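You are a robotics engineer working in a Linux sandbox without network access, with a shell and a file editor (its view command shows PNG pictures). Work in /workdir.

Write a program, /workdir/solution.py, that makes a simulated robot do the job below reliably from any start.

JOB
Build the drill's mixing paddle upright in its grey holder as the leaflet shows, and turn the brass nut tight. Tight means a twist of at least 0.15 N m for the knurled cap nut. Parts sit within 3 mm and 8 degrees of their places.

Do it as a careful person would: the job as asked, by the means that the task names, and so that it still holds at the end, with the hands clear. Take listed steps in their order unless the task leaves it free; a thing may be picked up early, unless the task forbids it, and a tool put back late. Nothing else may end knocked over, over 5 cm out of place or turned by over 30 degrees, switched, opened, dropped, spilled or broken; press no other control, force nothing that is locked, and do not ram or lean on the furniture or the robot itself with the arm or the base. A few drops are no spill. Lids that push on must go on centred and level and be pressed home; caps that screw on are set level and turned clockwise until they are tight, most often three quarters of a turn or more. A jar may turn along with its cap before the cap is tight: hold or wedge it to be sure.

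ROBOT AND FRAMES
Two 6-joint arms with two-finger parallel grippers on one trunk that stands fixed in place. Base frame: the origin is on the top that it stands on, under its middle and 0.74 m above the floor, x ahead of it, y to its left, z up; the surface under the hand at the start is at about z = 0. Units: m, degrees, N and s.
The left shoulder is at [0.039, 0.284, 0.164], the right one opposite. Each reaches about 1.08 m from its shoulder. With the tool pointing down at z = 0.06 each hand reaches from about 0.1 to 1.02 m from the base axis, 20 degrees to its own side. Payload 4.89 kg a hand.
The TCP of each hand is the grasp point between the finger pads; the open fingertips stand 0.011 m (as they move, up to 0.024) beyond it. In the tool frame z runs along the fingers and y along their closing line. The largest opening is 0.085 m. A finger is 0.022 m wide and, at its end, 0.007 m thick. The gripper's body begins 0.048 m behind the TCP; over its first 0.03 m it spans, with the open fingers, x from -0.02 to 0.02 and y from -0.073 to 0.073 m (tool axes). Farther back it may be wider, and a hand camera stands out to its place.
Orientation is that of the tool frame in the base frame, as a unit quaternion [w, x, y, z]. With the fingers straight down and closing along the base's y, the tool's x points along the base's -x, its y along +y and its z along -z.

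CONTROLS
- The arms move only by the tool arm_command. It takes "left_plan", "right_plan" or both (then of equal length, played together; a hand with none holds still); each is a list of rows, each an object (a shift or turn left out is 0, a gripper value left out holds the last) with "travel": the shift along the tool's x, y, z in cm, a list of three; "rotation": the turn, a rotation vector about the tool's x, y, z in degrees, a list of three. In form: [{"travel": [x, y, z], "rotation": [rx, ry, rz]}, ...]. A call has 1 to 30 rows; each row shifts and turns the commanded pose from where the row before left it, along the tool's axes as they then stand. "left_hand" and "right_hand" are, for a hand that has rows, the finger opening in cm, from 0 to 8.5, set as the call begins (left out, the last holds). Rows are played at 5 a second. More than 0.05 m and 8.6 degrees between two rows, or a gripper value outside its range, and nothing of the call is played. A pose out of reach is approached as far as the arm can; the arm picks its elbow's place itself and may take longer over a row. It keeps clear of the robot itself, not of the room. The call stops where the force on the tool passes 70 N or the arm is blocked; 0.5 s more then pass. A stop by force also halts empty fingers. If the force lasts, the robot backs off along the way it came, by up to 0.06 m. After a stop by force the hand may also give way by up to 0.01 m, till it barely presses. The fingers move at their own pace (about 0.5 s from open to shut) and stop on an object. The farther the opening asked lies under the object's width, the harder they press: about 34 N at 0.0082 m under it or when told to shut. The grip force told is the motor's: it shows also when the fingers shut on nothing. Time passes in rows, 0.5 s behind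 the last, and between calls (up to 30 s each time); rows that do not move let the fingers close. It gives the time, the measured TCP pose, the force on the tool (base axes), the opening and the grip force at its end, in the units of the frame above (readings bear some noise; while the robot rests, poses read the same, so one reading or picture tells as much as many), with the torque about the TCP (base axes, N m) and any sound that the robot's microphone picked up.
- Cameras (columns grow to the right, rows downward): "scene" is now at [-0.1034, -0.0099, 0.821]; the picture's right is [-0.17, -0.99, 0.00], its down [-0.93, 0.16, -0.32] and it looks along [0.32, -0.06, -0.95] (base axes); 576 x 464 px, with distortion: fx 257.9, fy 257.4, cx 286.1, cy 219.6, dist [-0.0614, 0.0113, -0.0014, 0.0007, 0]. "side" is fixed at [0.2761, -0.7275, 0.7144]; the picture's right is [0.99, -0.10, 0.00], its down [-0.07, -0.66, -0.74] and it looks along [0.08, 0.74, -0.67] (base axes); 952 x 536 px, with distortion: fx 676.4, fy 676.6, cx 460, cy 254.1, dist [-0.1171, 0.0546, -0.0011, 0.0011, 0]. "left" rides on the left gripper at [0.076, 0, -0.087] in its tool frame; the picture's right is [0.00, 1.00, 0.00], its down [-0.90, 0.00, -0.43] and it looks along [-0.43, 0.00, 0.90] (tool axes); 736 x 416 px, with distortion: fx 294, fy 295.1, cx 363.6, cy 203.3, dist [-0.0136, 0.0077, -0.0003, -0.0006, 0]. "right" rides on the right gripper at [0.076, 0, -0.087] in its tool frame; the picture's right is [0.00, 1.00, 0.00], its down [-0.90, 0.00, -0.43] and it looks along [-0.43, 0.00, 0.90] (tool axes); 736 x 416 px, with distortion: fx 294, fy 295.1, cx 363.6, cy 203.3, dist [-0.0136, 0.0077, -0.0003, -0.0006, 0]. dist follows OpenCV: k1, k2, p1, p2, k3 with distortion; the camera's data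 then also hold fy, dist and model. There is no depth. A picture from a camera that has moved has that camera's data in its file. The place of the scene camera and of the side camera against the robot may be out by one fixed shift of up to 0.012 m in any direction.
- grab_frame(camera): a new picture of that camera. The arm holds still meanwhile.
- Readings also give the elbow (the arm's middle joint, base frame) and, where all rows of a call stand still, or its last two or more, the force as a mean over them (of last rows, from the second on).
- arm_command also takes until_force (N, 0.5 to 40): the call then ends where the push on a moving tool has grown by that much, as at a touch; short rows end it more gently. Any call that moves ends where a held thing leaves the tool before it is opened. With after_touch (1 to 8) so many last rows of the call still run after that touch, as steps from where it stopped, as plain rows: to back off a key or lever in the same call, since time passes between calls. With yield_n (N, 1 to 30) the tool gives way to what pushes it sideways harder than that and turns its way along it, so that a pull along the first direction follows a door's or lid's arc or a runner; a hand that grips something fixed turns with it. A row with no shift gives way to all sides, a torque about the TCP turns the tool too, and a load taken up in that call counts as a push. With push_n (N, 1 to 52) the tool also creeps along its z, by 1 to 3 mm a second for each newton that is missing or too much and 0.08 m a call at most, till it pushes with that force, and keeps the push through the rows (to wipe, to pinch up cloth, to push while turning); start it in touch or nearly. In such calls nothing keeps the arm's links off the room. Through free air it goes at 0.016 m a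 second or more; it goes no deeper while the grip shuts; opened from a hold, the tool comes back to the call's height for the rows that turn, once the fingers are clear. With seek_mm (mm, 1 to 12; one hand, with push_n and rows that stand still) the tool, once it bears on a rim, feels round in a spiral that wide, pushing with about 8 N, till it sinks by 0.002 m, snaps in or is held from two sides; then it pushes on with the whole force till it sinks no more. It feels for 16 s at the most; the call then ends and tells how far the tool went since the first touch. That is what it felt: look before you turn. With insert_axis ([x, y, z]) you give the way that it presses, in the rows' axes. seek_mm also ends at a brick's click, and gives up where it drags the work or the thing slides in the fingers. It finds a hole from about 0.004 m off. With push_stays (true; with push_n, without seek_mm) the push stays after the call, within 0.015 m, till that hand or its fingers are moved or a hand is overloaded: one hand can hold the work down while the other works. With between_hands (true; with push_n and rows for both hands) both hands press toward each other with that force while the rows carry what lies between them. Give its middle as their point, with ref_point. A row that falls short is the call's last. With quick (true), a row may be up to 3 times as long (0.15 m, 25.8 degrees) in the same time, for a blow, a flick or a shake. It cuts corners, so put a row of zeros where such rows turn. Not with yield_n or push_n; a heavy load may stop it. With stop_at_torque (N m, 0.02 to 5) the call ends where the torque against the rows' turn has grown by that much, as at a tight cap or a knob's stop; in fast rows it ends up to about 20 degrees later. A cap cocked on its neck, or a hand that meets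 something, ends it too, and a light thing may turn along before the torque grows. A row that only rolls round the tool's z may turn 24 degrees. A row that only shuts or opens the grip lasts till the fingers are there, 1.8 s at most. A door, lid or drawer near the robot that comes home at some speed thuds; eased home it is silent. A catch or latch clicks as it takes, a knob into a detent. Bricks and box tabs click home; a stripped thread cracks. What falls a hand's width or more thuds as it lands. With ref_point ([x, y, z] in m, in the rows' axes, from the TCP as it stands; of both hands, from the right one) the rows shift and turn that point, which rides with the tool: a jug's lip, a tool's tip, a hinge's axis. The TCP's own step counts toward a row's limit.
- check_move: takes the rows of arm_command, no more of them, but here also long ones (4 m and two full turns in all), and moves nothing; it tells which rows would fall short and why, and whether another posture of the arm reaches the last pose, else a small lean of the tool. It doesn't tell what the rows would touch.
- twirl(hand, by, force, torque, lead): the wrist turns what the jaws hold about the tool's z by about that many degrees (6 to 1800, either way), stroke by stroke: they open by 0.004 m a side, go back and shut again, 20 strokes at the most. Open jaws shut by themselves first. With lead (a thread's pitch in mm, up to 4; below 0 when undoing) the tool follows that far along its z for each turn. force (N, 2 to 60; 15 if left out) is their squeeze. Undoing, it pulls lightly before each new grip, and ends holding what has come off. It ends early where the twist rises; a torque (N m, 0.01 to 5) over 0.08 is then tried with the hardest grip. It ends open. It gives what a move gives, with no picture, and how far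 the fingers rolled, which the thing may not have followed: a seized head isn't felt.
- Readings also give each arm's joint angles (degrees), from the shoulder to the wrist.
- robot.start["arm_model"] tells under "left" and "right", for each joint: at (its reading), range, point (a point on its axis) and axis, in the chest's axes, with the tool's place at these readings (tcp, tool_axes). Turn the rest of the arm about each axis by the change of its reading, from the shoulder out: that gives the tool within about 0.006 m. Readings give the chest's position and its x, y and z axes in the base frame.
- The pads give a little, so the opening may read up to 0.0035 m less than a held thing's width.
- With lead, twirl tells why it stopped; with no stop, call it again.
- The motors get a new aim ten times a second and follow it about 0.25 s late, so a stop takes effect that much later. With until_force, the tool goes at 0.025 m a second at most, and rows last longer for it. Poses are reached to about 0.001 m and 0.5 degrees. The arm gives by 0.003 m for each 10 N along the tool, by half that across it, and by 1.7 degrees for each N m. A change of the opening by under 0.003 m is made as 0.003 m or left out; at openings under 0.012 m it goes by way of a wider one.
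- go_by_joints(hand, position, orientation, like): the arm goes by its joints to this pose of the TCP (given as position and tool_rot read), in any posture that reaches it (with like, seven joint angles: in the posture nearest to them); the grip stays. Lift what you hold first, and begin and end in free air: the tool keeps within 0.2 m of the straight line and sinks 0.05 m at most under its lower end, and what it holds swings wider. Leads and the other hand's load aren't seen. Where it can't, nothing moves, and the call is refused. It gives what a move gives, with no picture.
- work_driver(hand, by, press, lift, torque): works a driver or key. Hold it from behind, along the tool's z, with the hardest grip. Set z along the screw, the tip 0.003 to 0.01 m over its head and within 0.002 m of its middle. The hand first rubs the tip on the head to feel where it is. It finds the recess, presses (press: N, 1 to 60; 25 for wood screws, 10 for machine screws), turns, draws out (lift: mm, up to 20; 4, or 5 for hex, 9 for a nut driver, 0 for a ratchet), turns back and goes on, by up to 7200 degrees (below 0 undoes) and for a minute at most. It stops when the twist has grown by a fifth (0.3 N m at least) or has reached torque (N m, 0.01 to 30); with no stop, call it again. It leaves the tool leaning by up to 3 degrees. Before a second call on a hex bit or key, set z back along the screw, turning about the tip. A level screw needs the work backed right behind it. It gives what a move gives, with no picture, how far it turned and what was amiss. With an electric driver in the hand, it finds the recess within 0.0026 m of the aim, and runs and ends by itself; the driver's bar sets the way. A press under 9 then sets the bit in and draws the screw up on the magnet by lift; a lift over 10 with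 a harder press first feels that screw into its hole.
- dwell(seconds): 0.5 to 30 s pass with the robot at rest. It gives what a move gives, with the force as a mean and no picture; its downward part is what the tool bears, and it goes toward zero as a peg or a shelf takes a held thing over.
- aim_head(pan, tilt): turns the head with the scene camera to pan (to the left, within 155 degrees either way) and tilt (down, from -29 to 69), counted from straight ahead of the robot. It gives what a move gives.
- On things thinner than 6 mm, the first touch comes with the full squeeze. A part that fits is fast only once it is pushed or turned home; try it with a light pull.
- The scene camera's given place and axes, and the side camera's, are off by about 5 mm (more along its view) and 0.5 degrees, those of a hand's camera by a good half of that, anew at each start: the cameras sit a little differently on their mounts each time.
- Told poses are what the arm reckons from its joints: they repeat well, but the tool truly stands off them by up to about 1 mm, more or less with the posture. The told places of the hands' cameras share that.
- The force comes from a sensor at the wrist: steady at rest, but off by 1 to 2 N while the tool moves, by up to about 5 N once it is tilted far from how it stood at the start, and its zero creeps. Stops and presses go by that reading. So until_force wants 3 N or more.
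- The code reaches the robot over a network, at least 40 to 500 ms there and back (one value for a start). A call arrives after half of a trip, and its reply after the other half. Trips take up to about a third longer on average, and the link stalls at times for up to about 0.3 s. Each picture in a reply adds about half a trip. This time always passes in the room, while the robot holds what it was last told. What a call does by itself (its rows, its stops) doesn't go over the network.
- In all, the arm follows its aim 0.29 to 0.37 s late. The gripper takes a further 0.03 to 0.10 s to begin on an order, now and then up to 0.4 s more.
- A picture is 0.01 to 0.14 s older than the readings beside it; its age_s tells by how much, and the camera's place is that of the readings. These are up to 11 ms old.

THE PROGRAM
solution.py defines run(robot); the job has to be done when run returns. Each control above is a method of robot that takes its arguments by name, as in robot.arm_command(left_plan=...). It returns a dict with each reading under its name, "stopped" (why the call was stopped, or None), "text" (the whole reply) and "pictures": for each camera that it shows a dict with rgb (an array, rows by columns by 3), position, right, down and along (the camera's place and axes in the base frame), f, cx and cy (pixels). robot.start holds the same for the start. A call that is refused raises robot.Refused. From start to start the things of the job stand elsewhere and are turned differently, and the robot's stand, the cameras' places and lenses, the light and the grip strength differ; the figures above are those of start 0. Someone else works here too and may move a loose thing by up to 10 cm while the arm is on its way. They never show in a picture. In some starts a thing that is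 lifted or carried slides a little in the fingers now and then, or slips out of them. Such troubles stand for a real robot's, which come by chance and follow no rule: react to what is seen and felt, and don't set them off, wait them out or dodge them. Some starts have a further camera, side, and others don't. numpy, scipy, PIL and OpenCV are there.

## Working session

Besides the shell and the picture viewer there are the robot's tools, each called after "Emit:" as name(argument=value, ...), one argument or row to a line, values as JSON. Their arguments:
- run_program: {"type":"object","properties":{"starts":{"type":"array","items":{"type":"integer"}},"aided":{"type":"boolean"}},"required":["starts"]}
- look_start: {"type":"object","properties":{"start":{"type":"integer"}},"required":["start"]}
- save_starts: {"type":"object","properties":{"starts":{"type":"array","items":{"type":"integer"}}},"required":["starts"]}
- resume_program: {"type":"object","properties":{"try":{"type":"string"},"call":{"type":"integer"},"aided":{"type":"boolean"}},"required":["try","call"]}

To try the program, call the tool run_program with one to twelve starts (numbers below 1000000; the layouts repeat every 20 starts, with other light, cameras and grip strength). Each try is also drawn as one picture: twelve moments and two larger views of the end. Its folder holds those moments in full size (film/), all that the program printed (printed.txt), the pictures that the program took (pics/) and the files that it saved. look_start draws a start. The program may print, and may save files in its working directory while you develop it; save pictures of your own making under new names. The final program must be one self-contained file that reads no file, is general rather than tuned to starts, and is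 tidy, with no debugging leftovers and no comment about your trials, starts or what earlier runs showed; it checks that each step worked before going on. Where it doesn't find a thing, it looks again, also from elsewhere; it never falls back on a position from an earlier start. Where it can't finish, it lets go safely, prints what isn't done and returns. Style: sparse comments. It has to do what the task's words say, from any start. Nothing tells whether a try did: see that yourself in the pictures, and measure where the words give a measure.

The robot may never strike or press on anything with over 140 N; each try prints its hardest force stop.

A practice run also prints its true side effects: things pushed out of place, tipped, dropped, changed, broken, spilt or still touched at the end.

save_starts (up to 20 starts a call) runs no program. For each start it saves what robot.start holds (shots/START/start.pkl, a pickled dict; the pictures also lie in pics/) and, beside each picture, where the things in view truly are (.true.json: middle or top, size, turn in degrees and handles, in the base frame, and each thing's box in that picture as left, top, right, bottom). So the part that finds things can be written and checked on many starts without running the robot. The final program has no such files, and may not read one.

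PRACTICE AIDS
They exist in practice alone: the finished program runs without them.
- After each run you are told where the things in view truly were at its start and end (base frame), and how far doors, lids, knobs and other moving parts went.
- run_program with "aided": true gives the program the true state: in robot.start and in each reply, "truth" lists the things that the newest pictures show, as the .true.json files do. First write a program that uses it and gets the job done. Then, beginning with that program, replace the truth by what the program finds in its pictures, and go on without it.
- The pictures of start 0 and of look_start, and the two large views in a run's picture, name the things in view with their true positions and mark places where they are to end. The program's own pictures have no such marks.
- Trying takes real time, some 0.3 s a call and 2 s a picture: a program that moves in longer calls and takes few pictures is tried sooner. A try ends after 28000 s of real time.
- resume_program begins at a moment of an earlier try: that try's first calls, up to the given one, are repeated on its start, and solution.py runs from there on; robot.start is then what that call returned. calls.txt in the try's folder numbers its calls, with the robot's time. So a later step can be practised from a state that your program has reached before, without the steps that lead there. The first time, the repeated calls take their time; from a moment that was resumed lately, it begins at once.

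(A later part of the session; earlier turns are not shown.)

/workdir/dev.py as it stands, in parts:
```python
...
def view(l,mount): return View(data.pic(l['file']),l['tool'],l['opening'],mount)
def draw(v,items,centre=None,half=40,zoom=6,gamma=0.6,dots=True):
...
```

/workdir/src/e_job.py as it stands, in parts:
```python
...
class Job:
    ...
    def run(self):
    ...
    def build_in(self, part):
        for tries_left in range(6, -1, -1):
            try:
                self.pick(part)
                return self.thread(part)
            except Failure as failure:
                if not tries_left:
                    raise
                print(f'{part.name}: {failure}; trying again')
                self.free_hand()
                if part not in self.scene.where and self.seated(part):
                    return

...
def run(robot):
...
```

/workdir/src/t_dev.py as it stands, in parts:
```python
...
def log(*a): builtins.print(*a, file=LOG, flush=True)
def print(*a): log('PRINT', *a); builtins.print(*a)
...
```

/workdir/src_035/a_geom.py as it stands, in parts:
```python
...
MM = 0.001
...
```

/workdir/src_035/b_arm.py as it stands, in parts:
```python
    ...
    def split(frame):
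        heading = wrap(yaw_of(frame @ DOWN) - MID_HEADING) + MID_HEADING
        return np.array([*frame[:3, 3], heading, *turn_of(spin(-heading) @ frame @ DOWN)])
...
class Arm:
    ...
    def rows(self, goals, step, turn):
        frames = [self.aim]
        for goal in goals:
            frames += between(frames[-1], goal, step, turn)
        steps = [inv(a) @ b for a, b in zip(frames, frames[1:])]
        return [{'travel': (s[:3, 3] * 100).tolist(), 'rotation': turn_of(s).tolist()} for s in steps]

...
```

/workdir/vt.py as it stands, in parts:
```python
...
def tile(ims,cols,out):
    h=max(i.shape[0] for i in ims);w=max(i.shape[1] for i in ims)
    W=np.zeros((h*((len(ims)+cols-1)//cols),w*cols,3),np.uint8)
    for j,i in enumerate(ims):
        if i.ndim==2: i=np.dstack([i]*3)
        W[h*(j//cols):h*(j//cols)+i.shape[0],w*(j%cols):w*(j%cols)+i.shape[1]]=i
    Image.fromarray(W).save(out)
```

```bash
cd /workdir && sed -n '/#197 /,$p' runs/037_start11/log.txt | grep -E "PRINT|plan_pick|^search|^track c|right_hand': 0}|until_force': 4|FAILED|check " | sed -e 's/ F \[.*\] op/ op/' -e 's/stopped in row.*//' -e "s/{'until_force': 4}/UF/" -e "s/{'right_hand': 0}/SHUT/" -e 's/cap nut//g' -e 's/; trying again//' | tr -s ' ' | cut -c1-100 | head -48
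```

```text
PRINT : the right arm was held up: 
search fallen True c [ 42.5 -205.7 9. ] yaw 102.9 tilt 180.0 | 
plan_pick == lean 156 z -11.1
track True c [ 42.5 -205.2 9. ] yaw 100.6 tilt 180.0 | 
track True c [ 42.7 -205.4 9. ] yaw 93.5 tilt 180.0 | 
 #230 t362 SHUT [ 39.7 -196.5 29. ] tilt 24.0 yaw 105.7 op 0.026 
PRINT : it has to be stood up and taken from above
 #236 t386 UF [ 35.8 -181.5 181.5] tilt 24.0 yaw 105.7 op 0.026 
 #237 t394 UF [ 37.6 -189.5 64.6] tilt 24.0 yaw 105.7 op 0.026 
 #238 t397 UF [ 39.5 -196.8 29.1] tilt 24.0 yaw 105.7 op 0.026 
plan_pick == lean 156 z -11.1
track True c [ 41.6 -205.6 9. ] yaw 90.2 tilt 180.0 | 
track True c [ 41.5 -206.1 9. ] yaw 82.7 tilt 180.0 | 
 #249 t414 SHUT [ 39.3 -197.6 28.6] tilt 24.0 yaw 105.8 op 0.026 
PRINT : it has to be stood up and taken from above
 #255 t437 UF [ 34.7 -182.2 181.3] tilt 24.0 yaw 105.8 op 0.026 
 #256 t444 UF [ 36.9 -189.6 64.4] tilt 24.1 yaw 105.8 op 0.0 
plan_pick == lean 156 z -11.1
track True c [ 40.9 -200.5 9. ] yaw 85.4 tilt 180.0 | 
track False c [ 40.9 -200.5 9. ] yaw 85.4 tilt 180.0 | 
search True c [ 37.7 -194.7 9. ] yaw 0.5 tilt 0.0 | 
plan_pick == lean 24 z 28.9
track True c [ 37.8 -194.7 9. ] yaw 0.2 tilt 0.0 | 
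track True c [ 38.4 -194.6 9. ] yaw -1.2 tilt 0.0 | 
 #272 t469 SHUT [ 43.4 -191.1 28.8] tilt 24.1 yaw 38.6 op 0.026 
 #287 t487 UF [ 193.9 -178.5 246.3] tilt 22.5 yaw 43.7 op 0.0255 
 #290 t492 UF [ 194.3 -178.5 246.2] tilt 22.5 yaw 43.7 op 0.0255 
 #292 t511 UF [ 195.3 -177.1 245. ] tilt 22.6 yaw 43.5 op 0.0253 
 #295 t516 UF [ 195.1 -178.2 244.8] tilt 22.6 yaw 43.5 op 0.0253 
 #302 t525 UF [ 192.9 -180.1 245.3] tilt 18.2 yaw 43.4 op 0.0253 
 #305 t530 UF [ 192.7 -179.9 245.3] tilt 18.2 yaw 43.4 op 0.0253 
 #307 t549 UF [ 193. -179.2 245.1] tilt 18.2 yaw 42.8 op 0.0253 
 #310 t554 UF [ 192.9 -179.2 245.2] tilt 18.3 yaw 43.3 op 0.0253 
 #317 t563 UF [ 192.4 -180.2 245.3] tilt 18.8 yaw 43.8 op 0.0253 
 #320 t568 UF [ 192.4 -180.2 245.3] tilt 18.8 yaw 43.8 op 0.0253 
 #322 t587 UF [ 193.5 -181.1 245.2] tilt 18.9 yaw 43.6 op 0.0253 
 #325 t592 UF [ 193.3 -181. 245.4] tilt 18.9 yaw 43.5 op 0.0253 
PRINT : it does not go on
 #331 t609 UF [215.4 240.9 180.1] tilt 18.7 yaw 85.0 op 0.0253 
 #332 t616 UF [215.7 241.4 59.5] tilt 18.7 yaw 85.0 op 0.0253 
 #333 t619 UF [215.6 241.2 27.7] tilt 18.7 yaw 85.0 op 0.0253 
plan_pick == lean 0 z 26.5
track True c [214.6 238.2 9. ] yaw 45.2 tilt 0.0 | 
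track False c [214.6 238.2 9. ] yaw 45.2 tilt 0.0 | 
search False | 
search fallen True c [214.7 237.6 9. ] yaw -80.0 tilt 180.0 | 
plan_pick == lean 180 z -8.5
track True c [214.4 237.2 9. ] yaw -170.3 tilt 180.0 | 
```

```bash
cd /workdir && cat > t51.py <<'E'
from dev import *
import re
d='runs/037_start11'; L=data.run(d); ims=[]; look=None; rows=[]
for l in open(d+'/log.txt'):
    m=re.match(r'   #\d+ look (\d+)',l)
    if m: look=int(m[1])
    m=re.match(r'track cap nut (\w+) c \[(.*?)\]',l)
    if m: rows.append((look,np.array(m[2].split(),float)*MM))
for i,c in rows[:16]:
    v=view(L[i],L[i]['mount']); ims.append(draw(v,[],centre=c,half=36,zoom=2.6,gamma=0.9))
tile(ims,8,'v/a.png'); print([r[0] for r in rows])
E
python3 t51.py
```

```text
[39, 40, 49, 50, 51, 52, 53, 54, 55, 56, 61, 62, 69, 70, 71, 72, 73, 74]
```

View /workdir/v/a.png

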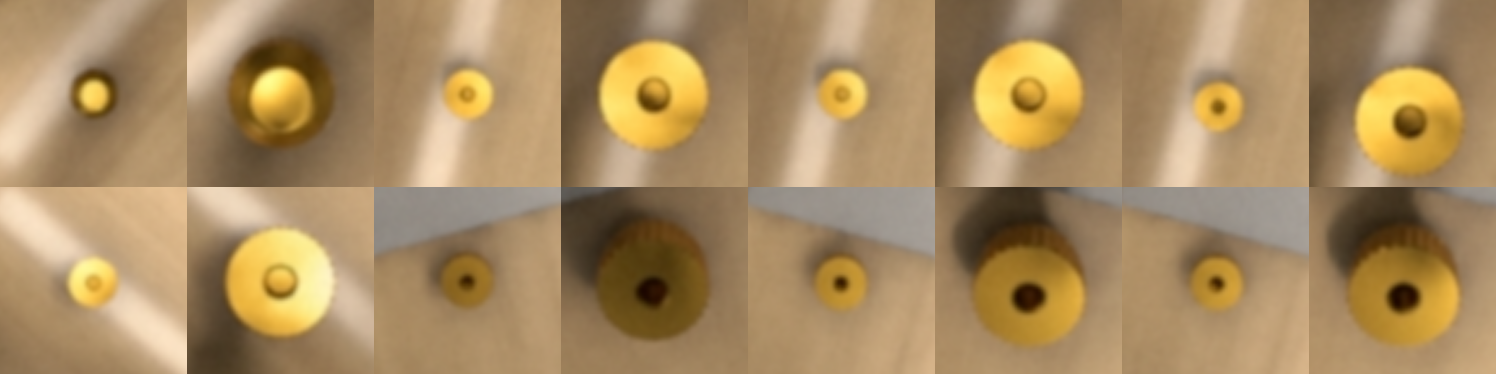

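```bash
cd /workdir && ls && wc -l src/*.py && cat mk.sh && cat src/a_geom.py src/b_arm.py
```

```text
__pycache__
base_x.py
data.py
dev.py
dr.sh
e1.py
e2.py
e3.py
e4.py
e5.py
e6.py
e7.py
e8.py
e9.py
ed.py
ev.py
ev2.py
ext.pkl
fb.pkl
kin_x.py
mg.py
mk.sh
mont.py
mounts.pkl
pics
runs
shots
solution.py
src
src_017
src_018
src_024
src_035
start0
steady.pkl
steady_s.pkl
t1.py
t10.py
t11.py
t12.py
t13.py
t14.py
t15.py
t16.py
t17.py
t18.py
t19.py
t2.py
t20.py
t21.py
t22.py
t23.py
t24.py
t25.py
t26.py
t27.py
t28.py
t29.py
t3.py
t30.py
t31.py
t32.py
t33.py
t34.py
t35.py
t36.out
t36.py
t37.py
t38.py
t39.py
t4.py
t40.py
t41.py
t42.py
t43.py
t44.py
t45.py
t46.py
t47.py
t48.py
t49.py
t5.py
t50.py
t51.py
t6.py
t7.py
t8.py
t9.py
v
vt.py
  225 src/a_geom.py
  137 src/b_arm.py
  145 src/c_fit.py
  359 src/d_find.py
  515 src/e_job.py
  131 src/t_aided.py
   62 src/t_dev.py
   18 src/t_drop.py
   18 src/t_rain.py
   13 src/t_shaft.py
    5 src/t_six.py
 1628 total
#!/bin/bash
cd /workdir; cat src/a_geom.py src/b_arm.py src/c_fit.py src/d_find.py src/e_job.py "$@" > solution.py; python3 -m py_compile solution.py && wc -l solution.py
"""Builds the mixing paddle in its holder with the right arm and its hand camera."""
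import heapq
from contextlib import suppress
from itertools import chain, islice, product

import cv2
import numpy as np
from scipy.spatial import ConvexHull
from scipy.spatial.transform import Rotation

MM = 0.001
UP = np.array([0.0, 0.0, 1.0])


class Failure(Exception):
    pass


# ---------------------------------------------------------------- poses (4 x 4, m, degrees)

def pose(position=(0, 0, 0), turn=(0, 0, 0)):
    out = np.eye(4)
    out[:3, :3] = cv2.Rodrigues(np.radians(np.array(turn, float)))[0]
    out[:3, 3] = position
    return out


def shift(x=0.0, y=0.0, z=0.0):
    return pose((x, y, z))


def spin(degrees):
    return pose(turn=(0, 0, degrees))


def pitch(degrees):
    return pose(turn=(0, degrees, 0))


DOWN = pitch(180)
inv = np.linalg.inv
norm = np.linalg.norm


def apply(frame, points):
    return points @ frame[:3, :3].T + frame[:3, 3]


def turn_of(frame):
    return Rotation.from_matrix(frame[:3, :3]).as_rotvec(degrees=True)


def yaw_of(frame):
    return np.degrees(np.arctan2(frame[1, 0] - frame[0, 1], frame[0, 0] + frame[1, 1]))


def tilt_of(frame):
    return np.degrees(np.arccos(np.clip(frame[2, 2], -1, 1)))


def slant_of(tool):
    return tilt_of(tool @ DOWN)


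def is_lying(frame):
    return 55 < tilt_of(frame) < 135


def wrap(degrees, period=360):
    return (degrees + period / 2) % period - period / 2


def at_height(frame, z):
    return shift(z=z - frame[2, 3]) @ frame


def differ(one, two, distance, angle):
    change = inv(one) @ two
    return norm(change[:3, 3]) > distance or norm(turn_of(change)) > angle


def upright(frame, z):
    return pose((frame[0, 3], frame[1, 3], z), (0, 0, yaw_of(frame)))


# ---------------------------------------------------------------- shapes (given in mm)

def ring(radius, z, sides=32):
    angles = (np.arange(sides) + 0.5) * 2 * np.pi / sides
    return np.stack([radius * np.cos(angles), radius * np.sin(angles), np.full(sides, z)], 1)


def hexagon(across_flats, z):
    return ring(across_flats / np.sqrt(3), z, 6)


def cylinder(radius, low, high, sides=32):
    return np.vstack([ring(radius, low, sides), ring(radius, high, sides)])


def box(xs, ys, zs):
    return np.array([(x, y, z) for x in xs for y in ys for z in zs], float)


def planes_of(corners):
    return np.unique(ConvexHull(corners).equations.round(7), axis=0)


def spread(a, b, spacing):
    count = max(1, round(norm(b - a) / spacing))
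    return a + (b - a) * ((np.arange(count) + 0.5) / count)[:, None]


class Solids:
    """Convex bodies, each given by its planes."""

    def __init__(self, bodies):
        self.bodies = list(bodies)
        self.planes = np.vstack(self.bodies)
        self.starts = np.cumsum([0] + [len(body) for body in self.bodies[:-1]])

    def placed(self, frame):
        back = inv(frame)
        return [body @ back for body in self.bodies]

    def distance(self, points):
        heights = points @ self.planes[:, :3].T + self.planes[:, 3]
        return np.maximum.reduceat(heights, self.starts, 1).min(1)

    def tops(self, points):
        """The heights at which plumb lines through the points meet a body, or else the table."""
        rates = self.planes[:, 2] + 1e-12
        cross = -(points[:, :2] @ self.planes[:, :2].T + self.planes[:, 3]) / rates
        top = np.minimum.reduceat(np.where(rates > 0, cross, 1), self.starts, 1)
        bottom = np.maximum.reduceat(np.where(rates < 0, cross, 0), self.starts, 1)
        return np.where(top > bottom, top, 0).max(1).round(4)

    def hide(self, points, eye):
        heights = points @ self.planes[:, :3].T + self.planes[:, 3] + 0.15 * MM
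        rates = (eye - points) @ self.planes[:, :3].T + 1e-12
        cross = -heights / rates
        enter = np.maximum.reduceat(np.where(rates < 0, cross, 0), self.starts, 1)
        leave = np.minimum.reduceat(np.where(rates > 0, cross, 1), self.starts, 1)
        return (leave > np.maximum(enter, 0)).any(1)


class Shape:
    """Convex bodies plus the mouths of bores, sampled along every edge that can show in a picture."""

    def __init__(self, bodies, mouths=(), spacing=1.5):
        self.corners = [np.array(body) * MM for body in bodies]
        self.solids = Solids(planes_of(corners) for corners in self.corners)
        edges = []
        for corners in self.corners:
            hull = ConvexHull(corners)
            for face, others in enumerate(hull.neighbors):
                for k, other in enumerate(others):
                    one, two = hull.equations[[face, other], :3]
                    if face < other and one @ two < 0.9999:
                        edges.append((*corners[np.delete(hull.simplices[face], k)], one, two, one @ two < 0.85))
        for mouth, facing in mouths:
            for a, b in zip(mouth * MM, np.roll(mouth, 1, 0) * MM):
                edges.append((a, b, UP * facing, UP * facing, True))
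        rows = [(*point, *(b - a) / norm(b - a), *one, *two, sharp)
                for a, b, one, two, sharp in edges for point in spread(a, b, spacing * MM)]
        self.points, self.tangents, self.one, self.two, sharp = np.split(np.array(rows), [3, 6, 9, 12], 1)
        self.sharp = sharp[:, 0] > 0

    def hulls(self, frame):
        return [apply(frame, corners) for corners in self.corners]

    def edges(self, eye):
        """The edge points and their tangents that an eye, given in the shape's frame, sees."""
        sight = eye - self.points
        one, two = (sight * self.one).sum(1) > 0, (sight * self.two).sum(1) > 0
        seen = np.flatnonzero((one != two) | (one & self.sharp))
        seen = seen[~self.solids.hide(self.points[seen], eye)]
        return self.points[seen], self.tangents[seen]


def around(body, count):
    return [apply(spin(360 * k / count), body) for k in range(count)]


def bore(outline, size, height):
    return [(outline(size, height), 1), (outline(size, 0), -1)]


class Part:
    """The shape's first body is the hub, gripped over bite from its top; seat is its foot's height when built in."""

    def __init__(self, name, shape, height, hub, bite, seat, period=None):
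        self.name, self.shape, self.period = name, shape, period
        self.height, self.hub, self.bite, self.seat = height * MM, hub * MM, bite * MM, seat * MM
        self.radius = norm(np.vstack(shape.corners)[:, :2], axis=1).max()

    def middle(self, frame):
        return shift(*apply(frame, UP * self.height / 2))


PROPELLER_BLADE = apply(pose((0, 0, 7), (33, 0, 0)), np.vstack(
    [box((radius,), (-half, half), (-0.9, 0.9)) for radius, half in ((9, 4.8), (19.4, 8.7), (23.1, 3.8))]))
SHAFT = Part('shaft', Shape([np.vstack([hexagon(10, 0), hexagon(10, 200)]), cylinder(11, 52, 68),
                             cylinder(2.5, 200, 213, 16)], spacing=2.5), 213, 10, 54, 5, 60)
GUARD = Part('splash guard', Shape([cylinder(12, 2.5, 22), cylinder(50, 0, 2.5, 96)], bore(ring, 6.15, 22)),
             22, 24, 16, 73)
LONG_SPACER = Part('long spacer', Shape([cylinder(9, 0, 45)], bore(ring, 6.15, 45)), 45, 18, 22, 95)
TURBINE = Part('turbine', Shape([cylinder(10.5, 0, 24), *around(box((9, 27), (-1.2, 1.2), (0, 13)), 6)],
                                bore(hexagon, 10.5, 24)), 24, 21, 9, 140, 60)
SHORT_SPACER = Part('short spacer', Shape([cylinder(9, 0, 20)], bore(ring, 6.15, 20)), 20, 18, 15, 164)
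PROPELLER = Part('propeller', Shape([cylinder(10.5, 0, 24), *around(PROPELLER_BLADE, 3)],
                                    bore(hexagon, 10.5, 24)), 24, 21, 9, 184, 120)
NUT = Part('cap nut', Shape([np.vstack([cylinder(12.75, 0, 12.4), ring(7.7, 18)])]), 18, 26, 15, 209)
PARTS = [SHAFT, GUARD, LONG_SPACER, TURBINE, SHORT_SPACER, PROPELLER, NUT]
SPACERS, BLADED = (LONG_SPACER, SHORT_SPACER), (TURBINE, PROPELLER)

HOLDER = Shape([box((-50, 50), (-40, 40), (0, 37))], [(hexagon(10.8, 37), 1)], 2.5)
PLATE = Shape([box((-100, 100), (-140, 140), (0, 8))], spacing=4)
STAND = Shape([box((35, 75), (-125, -85), (8, 40))])
PEGS = Shape([cylinder(3.5, 8, 20, 16) + (x, -30, 0) for x in (60, -5)])
BOARD = Shape([body / MM for shape in (PLATE, STAND, PEGS) for body in shape.corners], spacing=4)
IN_STAND = pose((0.055, -0.105, 0.008), (0, 0, 90))
LEAFLET = Shape([np.vstack([box((0, 193), (-210, 210), (0,)), box((135,), (-210, 210), (265,))])], spacing=6)
HOLDER_TOP, SHAFT_TOP = 37 * MM, SHAFT.seat + SHAFT.height

# ---------------------------------------------------------------- the robot

RIGHT_BASE, LEFT_BASE = np.array([0.06, -0.42, 0.164]), np.array([0.06, 0.42, 0.164])
ROBOT = Shape([cylinder(48, 0, 90, 16), box((-110, 75), (-27, 27), (88, 112)),
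               np.vstack([ring(22, 110, 8), ring(22, 800, 8) - (160, 0, 0)]),
               cylinder(82, 0, 250, 16) + (60, 420, 0), cylinder(82, 0, 250, 16) + (60, -420, 0)], spacing=100)
FINGERTIP, PALM = 23.5 * MM, 46 * MM
MID_HEADING = 50
TRAVEL_Z, CEILING = 0.30, 0.34


def filled(xs, ys, zs, spacing):
    axes = [np.linspace(*ends, 2 + int((ends[1] - ends[0]) / spacing)) for ends in (xs, ys, zs)]
    return box(*axes) * MM


def hand_boxes(opening):
    """The gripper and its camera in the tool frame, as (x, y, z) ranges in mm."""
    half = opening / 2 / MM
    finger = [((-11.5, 11.5), (half, half + 8), (8, 23.5)), ((-14, 14), (half, half + 18), (-15, 8)),
              ((-20, 20), (half, min(half + 38, 73)), (-40, -15)), ((-20, 20), (0, 73), (-85, -40))]
    other = [(xs, (-ys[1], -ys[0]), zs) for xs, ys, zs in finger]
    return finger + other + [((-62, 100), (-20, 20), (-120, -75)), ((-40, 40), (-42, 42), (-190, -80))]


def hand_points(opening):
    return np.vstack([filled(*ranges, 6 if ranges[2][0] > -20 else 16) for ranges in hand_boxes(opening)])


def right_arm_links(tool):
    """Balls (centres, radii) along the right arm for a tool pose, or None if the posture is awkward."""
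    along = tool[:3, 2]
    wrist = tool[:3, 3] - 0.242 * along
    out = wrist - RIGHT_BASE
    if np.hypot(*out[:2]) < 0.2:
        return None
    swing = np.arctan2(out[1], out[0]) - np.arcsin(0.134 / np.hypot(*out[:2]))
    ahead, side = np.array([np.cos(swing), np.sin(swing), 0]), np.array([-np.sin(swing), np.cos(swing), 0])
    back = np.cross(side, along)
    if norm(back) < 0.4:
        return None
    back /= norm(back)
    middle = wrist + 0.1 * back
    first = middle - 0.127 * side
    reach, rise = (first - RIGHT_BASE) @ ahead, first[2] - RIGHT_BASE[2]
    bend = np.arccos(np.clip((reach ** 2 + rise ** 2 - 0.425 ** 2 - 0.392 ** 2) / (2 * 0.425 * 0.392), -1, 1))
    roll = np.arctan2(-tool[:3, 1] @ back, tool[:3, 0] @ back)
    if not 15 < np.degrees(bend) < 160 or abs(np.degrees(roll)) > 160:
        return None
    lift = np.arctan2(rise, reach) + np.arctan2(0.392 * np.sin(bend), 0.425 + 0.392 * np.cos(bend))
    elbow = RIGHT_BASE + 0.425 * (np.cos(lift) * ahead + np.sin(lift) * UP)
    links = [(wrist + 0.07 * along, wrist - 0.02 * along, 0.05), (wrist, middle + 0.02 * back, 0.05),
             (middle, first, 0.055), (first + 0.055 * (first - elbow), elbow, 0.064)]
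    balls = np.array([(*centre, radius) for a, b, radius in links for centre in spread(a, b, 0.02)])
    return balls[:, :3], balls[:, 3]


def between(a, b, step, turn):
    """Poses from a to b; the heading never passes the far side, where the wrist's range ends."""
    def split(frame):
        heading = wrap(yaw_of(frame @ DOWN) - MID_HEADING) + MID_HEADING
        return np.array([*frame[:3, 3], heading, *turn_of(spin(-heading) @ frame @ DOWN)])
    start, change = split(a), split(b) - split(a)
    count = max(1, int(np.ceil(max(norm(change[:3]) / step, (abs(change[3]) + norm(change[4:])) / turn))))
    states = [start + change * (k + 1) / count for k in range(count)]
    return [shift(*state[:3]) @ spin(state[3]) @ pose(turn=state[4:]) @ DOWN for state in states]


class Arm:
    def __init__(self, robot, side):
        self.robot, self.side, self.reply = robot, side, robot.start
        self.aim, self.aim_known = self.tool, False

    def read(self, name):
        return self.reply[f'{self.side}_{name}']

    @property
    def tool(self):
        w, x, y, z = self.read('tool_rot')
        return pose(self.read('position'), Rotation.from_quat([x, y, z, w]).as_rotvec(degrees=True))

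    def rows(self, goals, step, turn):
        frames = [self.aim]
        for goal in goals:
            frames += between(frames[-1], goal, step, turn)
        steps = [inv(a) @ b for a, b in zip(frames, frames[1:])]
        return [{'travel': (s[:3, 3] * 100).tolist(), 'rotation': turn_of(s).tolist()} for s in steps]

    def reaches(self, *goals):
        try:
            reply = self.robot.check_move(**{f'{self.side}_plan': self.rows(goals, 0.3, 60)})
        except self.robot.Refused:
            return False
        return 'every row is in reach' in reply['text']

    def move(self, *goals, step=0.045, turn=8, opening=None, **options):
        """Goes through the goals; tells whether it ran without a stop."""
        rows = self.rows(goals, step, turn)
        if opening is not None:
            options[f'{self.side}_hand'] = opening * 100
        for first in range(0, len(rows), 30):
            self.reply = self.robot.arm_command(**{f'{self.side}_plan': rows[first:first + 30]}, **options)
            if self.reply['stopped']:
                break
        free = not (self.reply['stopped'] or 'push_n' in options)
        arrived = free and self.aim_known and not differ(goals[-1], self.tool, 1.2 * MM, 0.8)
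        self.aim, self.aim_known = goals[-1] if arrived else self.tool, free
        return not self.reply['stopped']

    def go(self, *goals, **options):
        if not self.move(*goals, **options) or differ(goals[-1], self.tool, 8 * MM, 4):
            raise Failure(f'the {self.side} arm was held up: {self.reply["stopped"] or "out of reach"}')

    def settle(self, goal):
        self.go(goal)
        for _ in range(2):
            if differ(goal, self.tool, 0.7 * MM, 0.5):
                self.aim = self.tool
                self.go(goal)

    def fingers(self, opening):
        self.move(self.aim, self.aim, opening=opening)

    @property
    def laden(self):
        return self.read('opening') > 2 * MM

    def holds(self, part):
        return -3.5 * MM < self.read('opening') - part.hub < 2.5 * MM

    def weigh(self):
        return -self.robot.dwell(seconds=1.0)[f'{self.side}_wrist_force'][2]

    def twirl(self, **options):
        self.reply = self.robot.twirl(hand=self.side, **options)
        self.aim, self.aim_known = self.tool, False
        return self.reply['text']
```

```bash
cd /workdir && cat src/c_fit.py
```

```text
# ---------------------------------------------------------------- fitting shapes to pictures

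def sample(image, pixels):
    """Bilinear look-up at an array of pixels; zero outside the picture."""
    flat = pixels.reshape(-1, 2).astype(np.float32)
    padded = np.resize(flat, (len(flat) // 1024 + 1, 1024, 2))
    values = cv2.remap(image, padded, None, cv2.INTER_LINEAR).reshape(-1, *image.shape[2:])
    return values[:len(flat)].reshape(*pixels.shape[:-1], *image.shape[2:])


class View:
    """One picture of the hand camera. The mount is the camera's offset from its told place."""

    def __init__(self, picture, tool, opening, mount):
        self.told = np.eye(4)
        self.told[:3] = np.array([picture[key] for key in ('right', 'down', 'along', 'position')]).T
        self.focal = np.array([picture['f'], picture.get('fy', picture['f'])])
        self.centre = np.array([picture['cx'], picture['cy']])
        self.distortion = picture.get('dist', [0] * 5)
        self.tool, self.mount = tool, mount
        self.rgb = cv2.GaussianBlur(np.asarray(picture['rgb'], np.float32), (0, 0), 0.7)
        self.slopes = [cv2.Sobel(self.rgb, cv2.CV_32F, *order, scale=1 / 8) for order in ((1, 0), (0, 1))]
        self.level = cv2.GaussianBlur(self.rgb.mean(2), (0, 0), 3) + 20
        logs = np.log(self.rgb + 8)
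        self.tint = np.dstack([logs[..., 0] - logs[..., 1], logs[..., 2] - logs[..., 1], logs.mean(2)])
        hand = [apply(tool, box(*ranges) * MM) for ranges in hand_boxes(opening)[:8]]
        self.hand, self.clear = [box_planes(corners) for corners in hand], 1 - self.cover(hand)

    @property
    def camera(self):
        return self.told @ self.mount

    def project(self, points):
        local = apply(inv(self.camera), points)
        depth = np.maximum(local[..., 2], 0.01)
        x, y = np.clip(local[..., 0] / depth, -3, 3), np.clip(local[..., 1] / depth, -3, 3)
        k1, k2, p1, p2, k3 = self.distortion
        r = x * x + y * y
        radial = 1 + r * (k1 + r * (k2 + r * k3))
        return self.centre + self.focal * np.stack([x * radial + 2 * p1 * x * y + p2 * (r + 2 * x * x),
                                                    y * radial + p1 * (r + 2 * y * y) + 2 * p2 * x * y], -1)

    def inside(self, pixels, border=3):
        return ((pixels > border) & (pixels < np.array(self.rgb.shape[1::-1]) - 1 - border)).all(-1)

    def cover(self, bodies):
        mask = np.zeros(self.rgb.shape[:2], np.float32)
        for corners in bodies:
            cv2.fillConvexPoly(mask, cv2.convexHull(self.project(corners).round().astype(np.int32)), 1)
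        return mask

    def outline(self, shape, frame, screens=()):
        """Visible edge points of a placed shape: places, pixels and the edges' normals in the picture."""
        eye = self.camera[:3, 3]
        points, tangents = shape.edges(apply(inv(frame), eye))
        points, tangents = apply(frame, points), tangents @ frame[:3, :3].T
        pixels = self.project(points)
        along = self.project(points + tangents * MM) - pixels
        length = norm(along, axis=1)
        scale = self.focal[0] * MM / norm(points - eye, axis=1)
        keep = self.inside(pixels) & (length > 0.15 * scale)
        keep[keep] = ~Solids([*self.hand, *screens]).hide(points[keep], eye)
        return points[keep], pixels[keep], (along[keep] / length[keep, None])[:, ::-1] * (1, -1)

    def contrast(self, pixels, normals):
        across = sum(sample(self.slopes[k], pixels) * normals[..., k, None] for k in range(2))
        lengthwise = sum(sample(self.slopes[k], pixels) * normals[..., 1 - k, None] * (1 - 2 * k) for k in range(2))
        return np.maximum(norm(across, axis=-1) - 0.7 * norm(lengthwise, axis=-1), 0)

    def nearest_edges(self, pixels, normals, reach):
        """For each point the offset along its normal to the best edge, and that edge's weight."""
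        offsets = np.arange(-reach - 0.5, reach + 0.51, 0.5)
        profile = self.contrast(pixels[:, None] + offsets[:, None] * normals[:, None], normals[:, None])
        profile /= sample(self.level, pixels)[:, None]
        before, here, after = profile[:, :-2], profile[:, 1:-1], profile[:, 2:]
        weight = np.where((here >= before) & (here > after), here ** 2 / (here ** 2 + EDGE_LEVEL ** 2), 0)
        best = (weight * np.exp(-(offsets[1:-1] / reach) ** 2)).argmax(1)
        before, here, after, weight = (a[np.arange(len(best)), best] for a in (before, here, after, weight))
        return offsets[best + 1] + 0.25 * (before - after) / np.minimum(before - 2 * here + after, -1e-9), weight


def box_planes(corners):
    sides = corners[[4, 2, 1]] - corners[0]
    sides /= norm(sides, axis=1)[:, None]
    return np.vstack([np.c_[sides, -sides @ corners[7]], np.c_[-sides, sides @ corners[0]]])


EDGE_LEVEL = 0.04
ON_TABLE = (20, 20, 0.02, 0.02, 0.02, 10)
LOOSE = (10, 10, 10, 15, 15, 15)


class Fit:
    """A shape whose pose is being fitted; slack gives the mm and degrees it may move about the pivot's axes."""

    def __init__(self, shape, frame, slack, pivot=None, screens=()):
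        self.shape, self.screens = shape, screens
        self.pivot = frame if pivot is None else pivot
        self.local = inv(self.pivot) @ frame
        self.slack = np.array(slack) * np.repeat([MM, np.pi / 180], 3)
        self.change = np.zeros(6)
        self.support = 0.0

    @property
    def frame(self):
        return self.pivot @ pose(self.change[:3], np.degrees(self.change[3:])) @ self.local


def refine(fits, views, reaches=(4, 3, 2, 2, 1.5, 1.5), mount=None):
    """Pulls the shapes' edges onto those in the views; a mount that is given is fitted along, in place."""
    for reach in reaches:
        unknown = 6 * len(fits) + 6
        slopes, gaps, weights = [np.zeros((0, unknown))], [[]], [[]]
        for k, fit in enumerate(fits):
            agree = []
            for view in views:
                points, pixels, normals = view.outline(fit.shape, fit.frame, fit.screens)
                if not len(points):
                    continue
                gap, weight = view.nearest_edges(pixels, normals, reach)
                seen = apply(inv(view.camera), points)
                push = normals * view.focal / seen[:, 2:]
                push = np.c_[push, -(push * seen[:, :2]).sum(1) / seen[:, 2]]
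                own = push @ (inv(view.camera) @ fit.pivot)[:3, :3]
                slope = np.zeros((len(points), unknown))
                slope[:, 6 * k:6 * k + 6] = np.c_[own, np.cross(apply(inv(fit.pivot), points) - fit.change[:3], own)]
                if mount is not None:
                    slope[:, -6:] = -np.c_[push, np.cross(seen, push)]
                slopes.append(slope), gaps.append(gap), weights.append(weight)
                agree.extend(weight * np.exp(-gap ** 2))
            fit.support = np.sum(agree) / (len(agree) + 10)
        slopes, gaps, weights = np.vstack(slopes), np.concatenate(gaps), np.concatenate(weights)
        offset = np.zeros(6) if mount is None else np.r_[mount[:3, 3], np.radians(turn_of(mount))]
        state = np.concatenate([fit.change for fit in fits] + [offset])
        stiffness = np.concatenate([fit.slack for fit in fits] + [[4 * MM] * 3 + [0.01] * 3]) ** -2.0
        step = np.zeros(unknown)
        for width in np.geomspace(reach, reach / 3.5, 4):
            trusted = slopes.T * weights / (1 + ((gaps - slopes @ step) / width) ** 2) ** 2
            step = np.linalg.solve(trusted @ slopes + np.diag(stiffness), trusted @ gaps - stiffness * state)
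        for k, fit in enumerate(fits):
            fit.change = fit.change + step[6 * k:6 * k + 6]
        if mount is not None:
            mount[:] = mount @ pose(step[-6:-3], np.degrees(step[-3:]))
    return fits[0]
```

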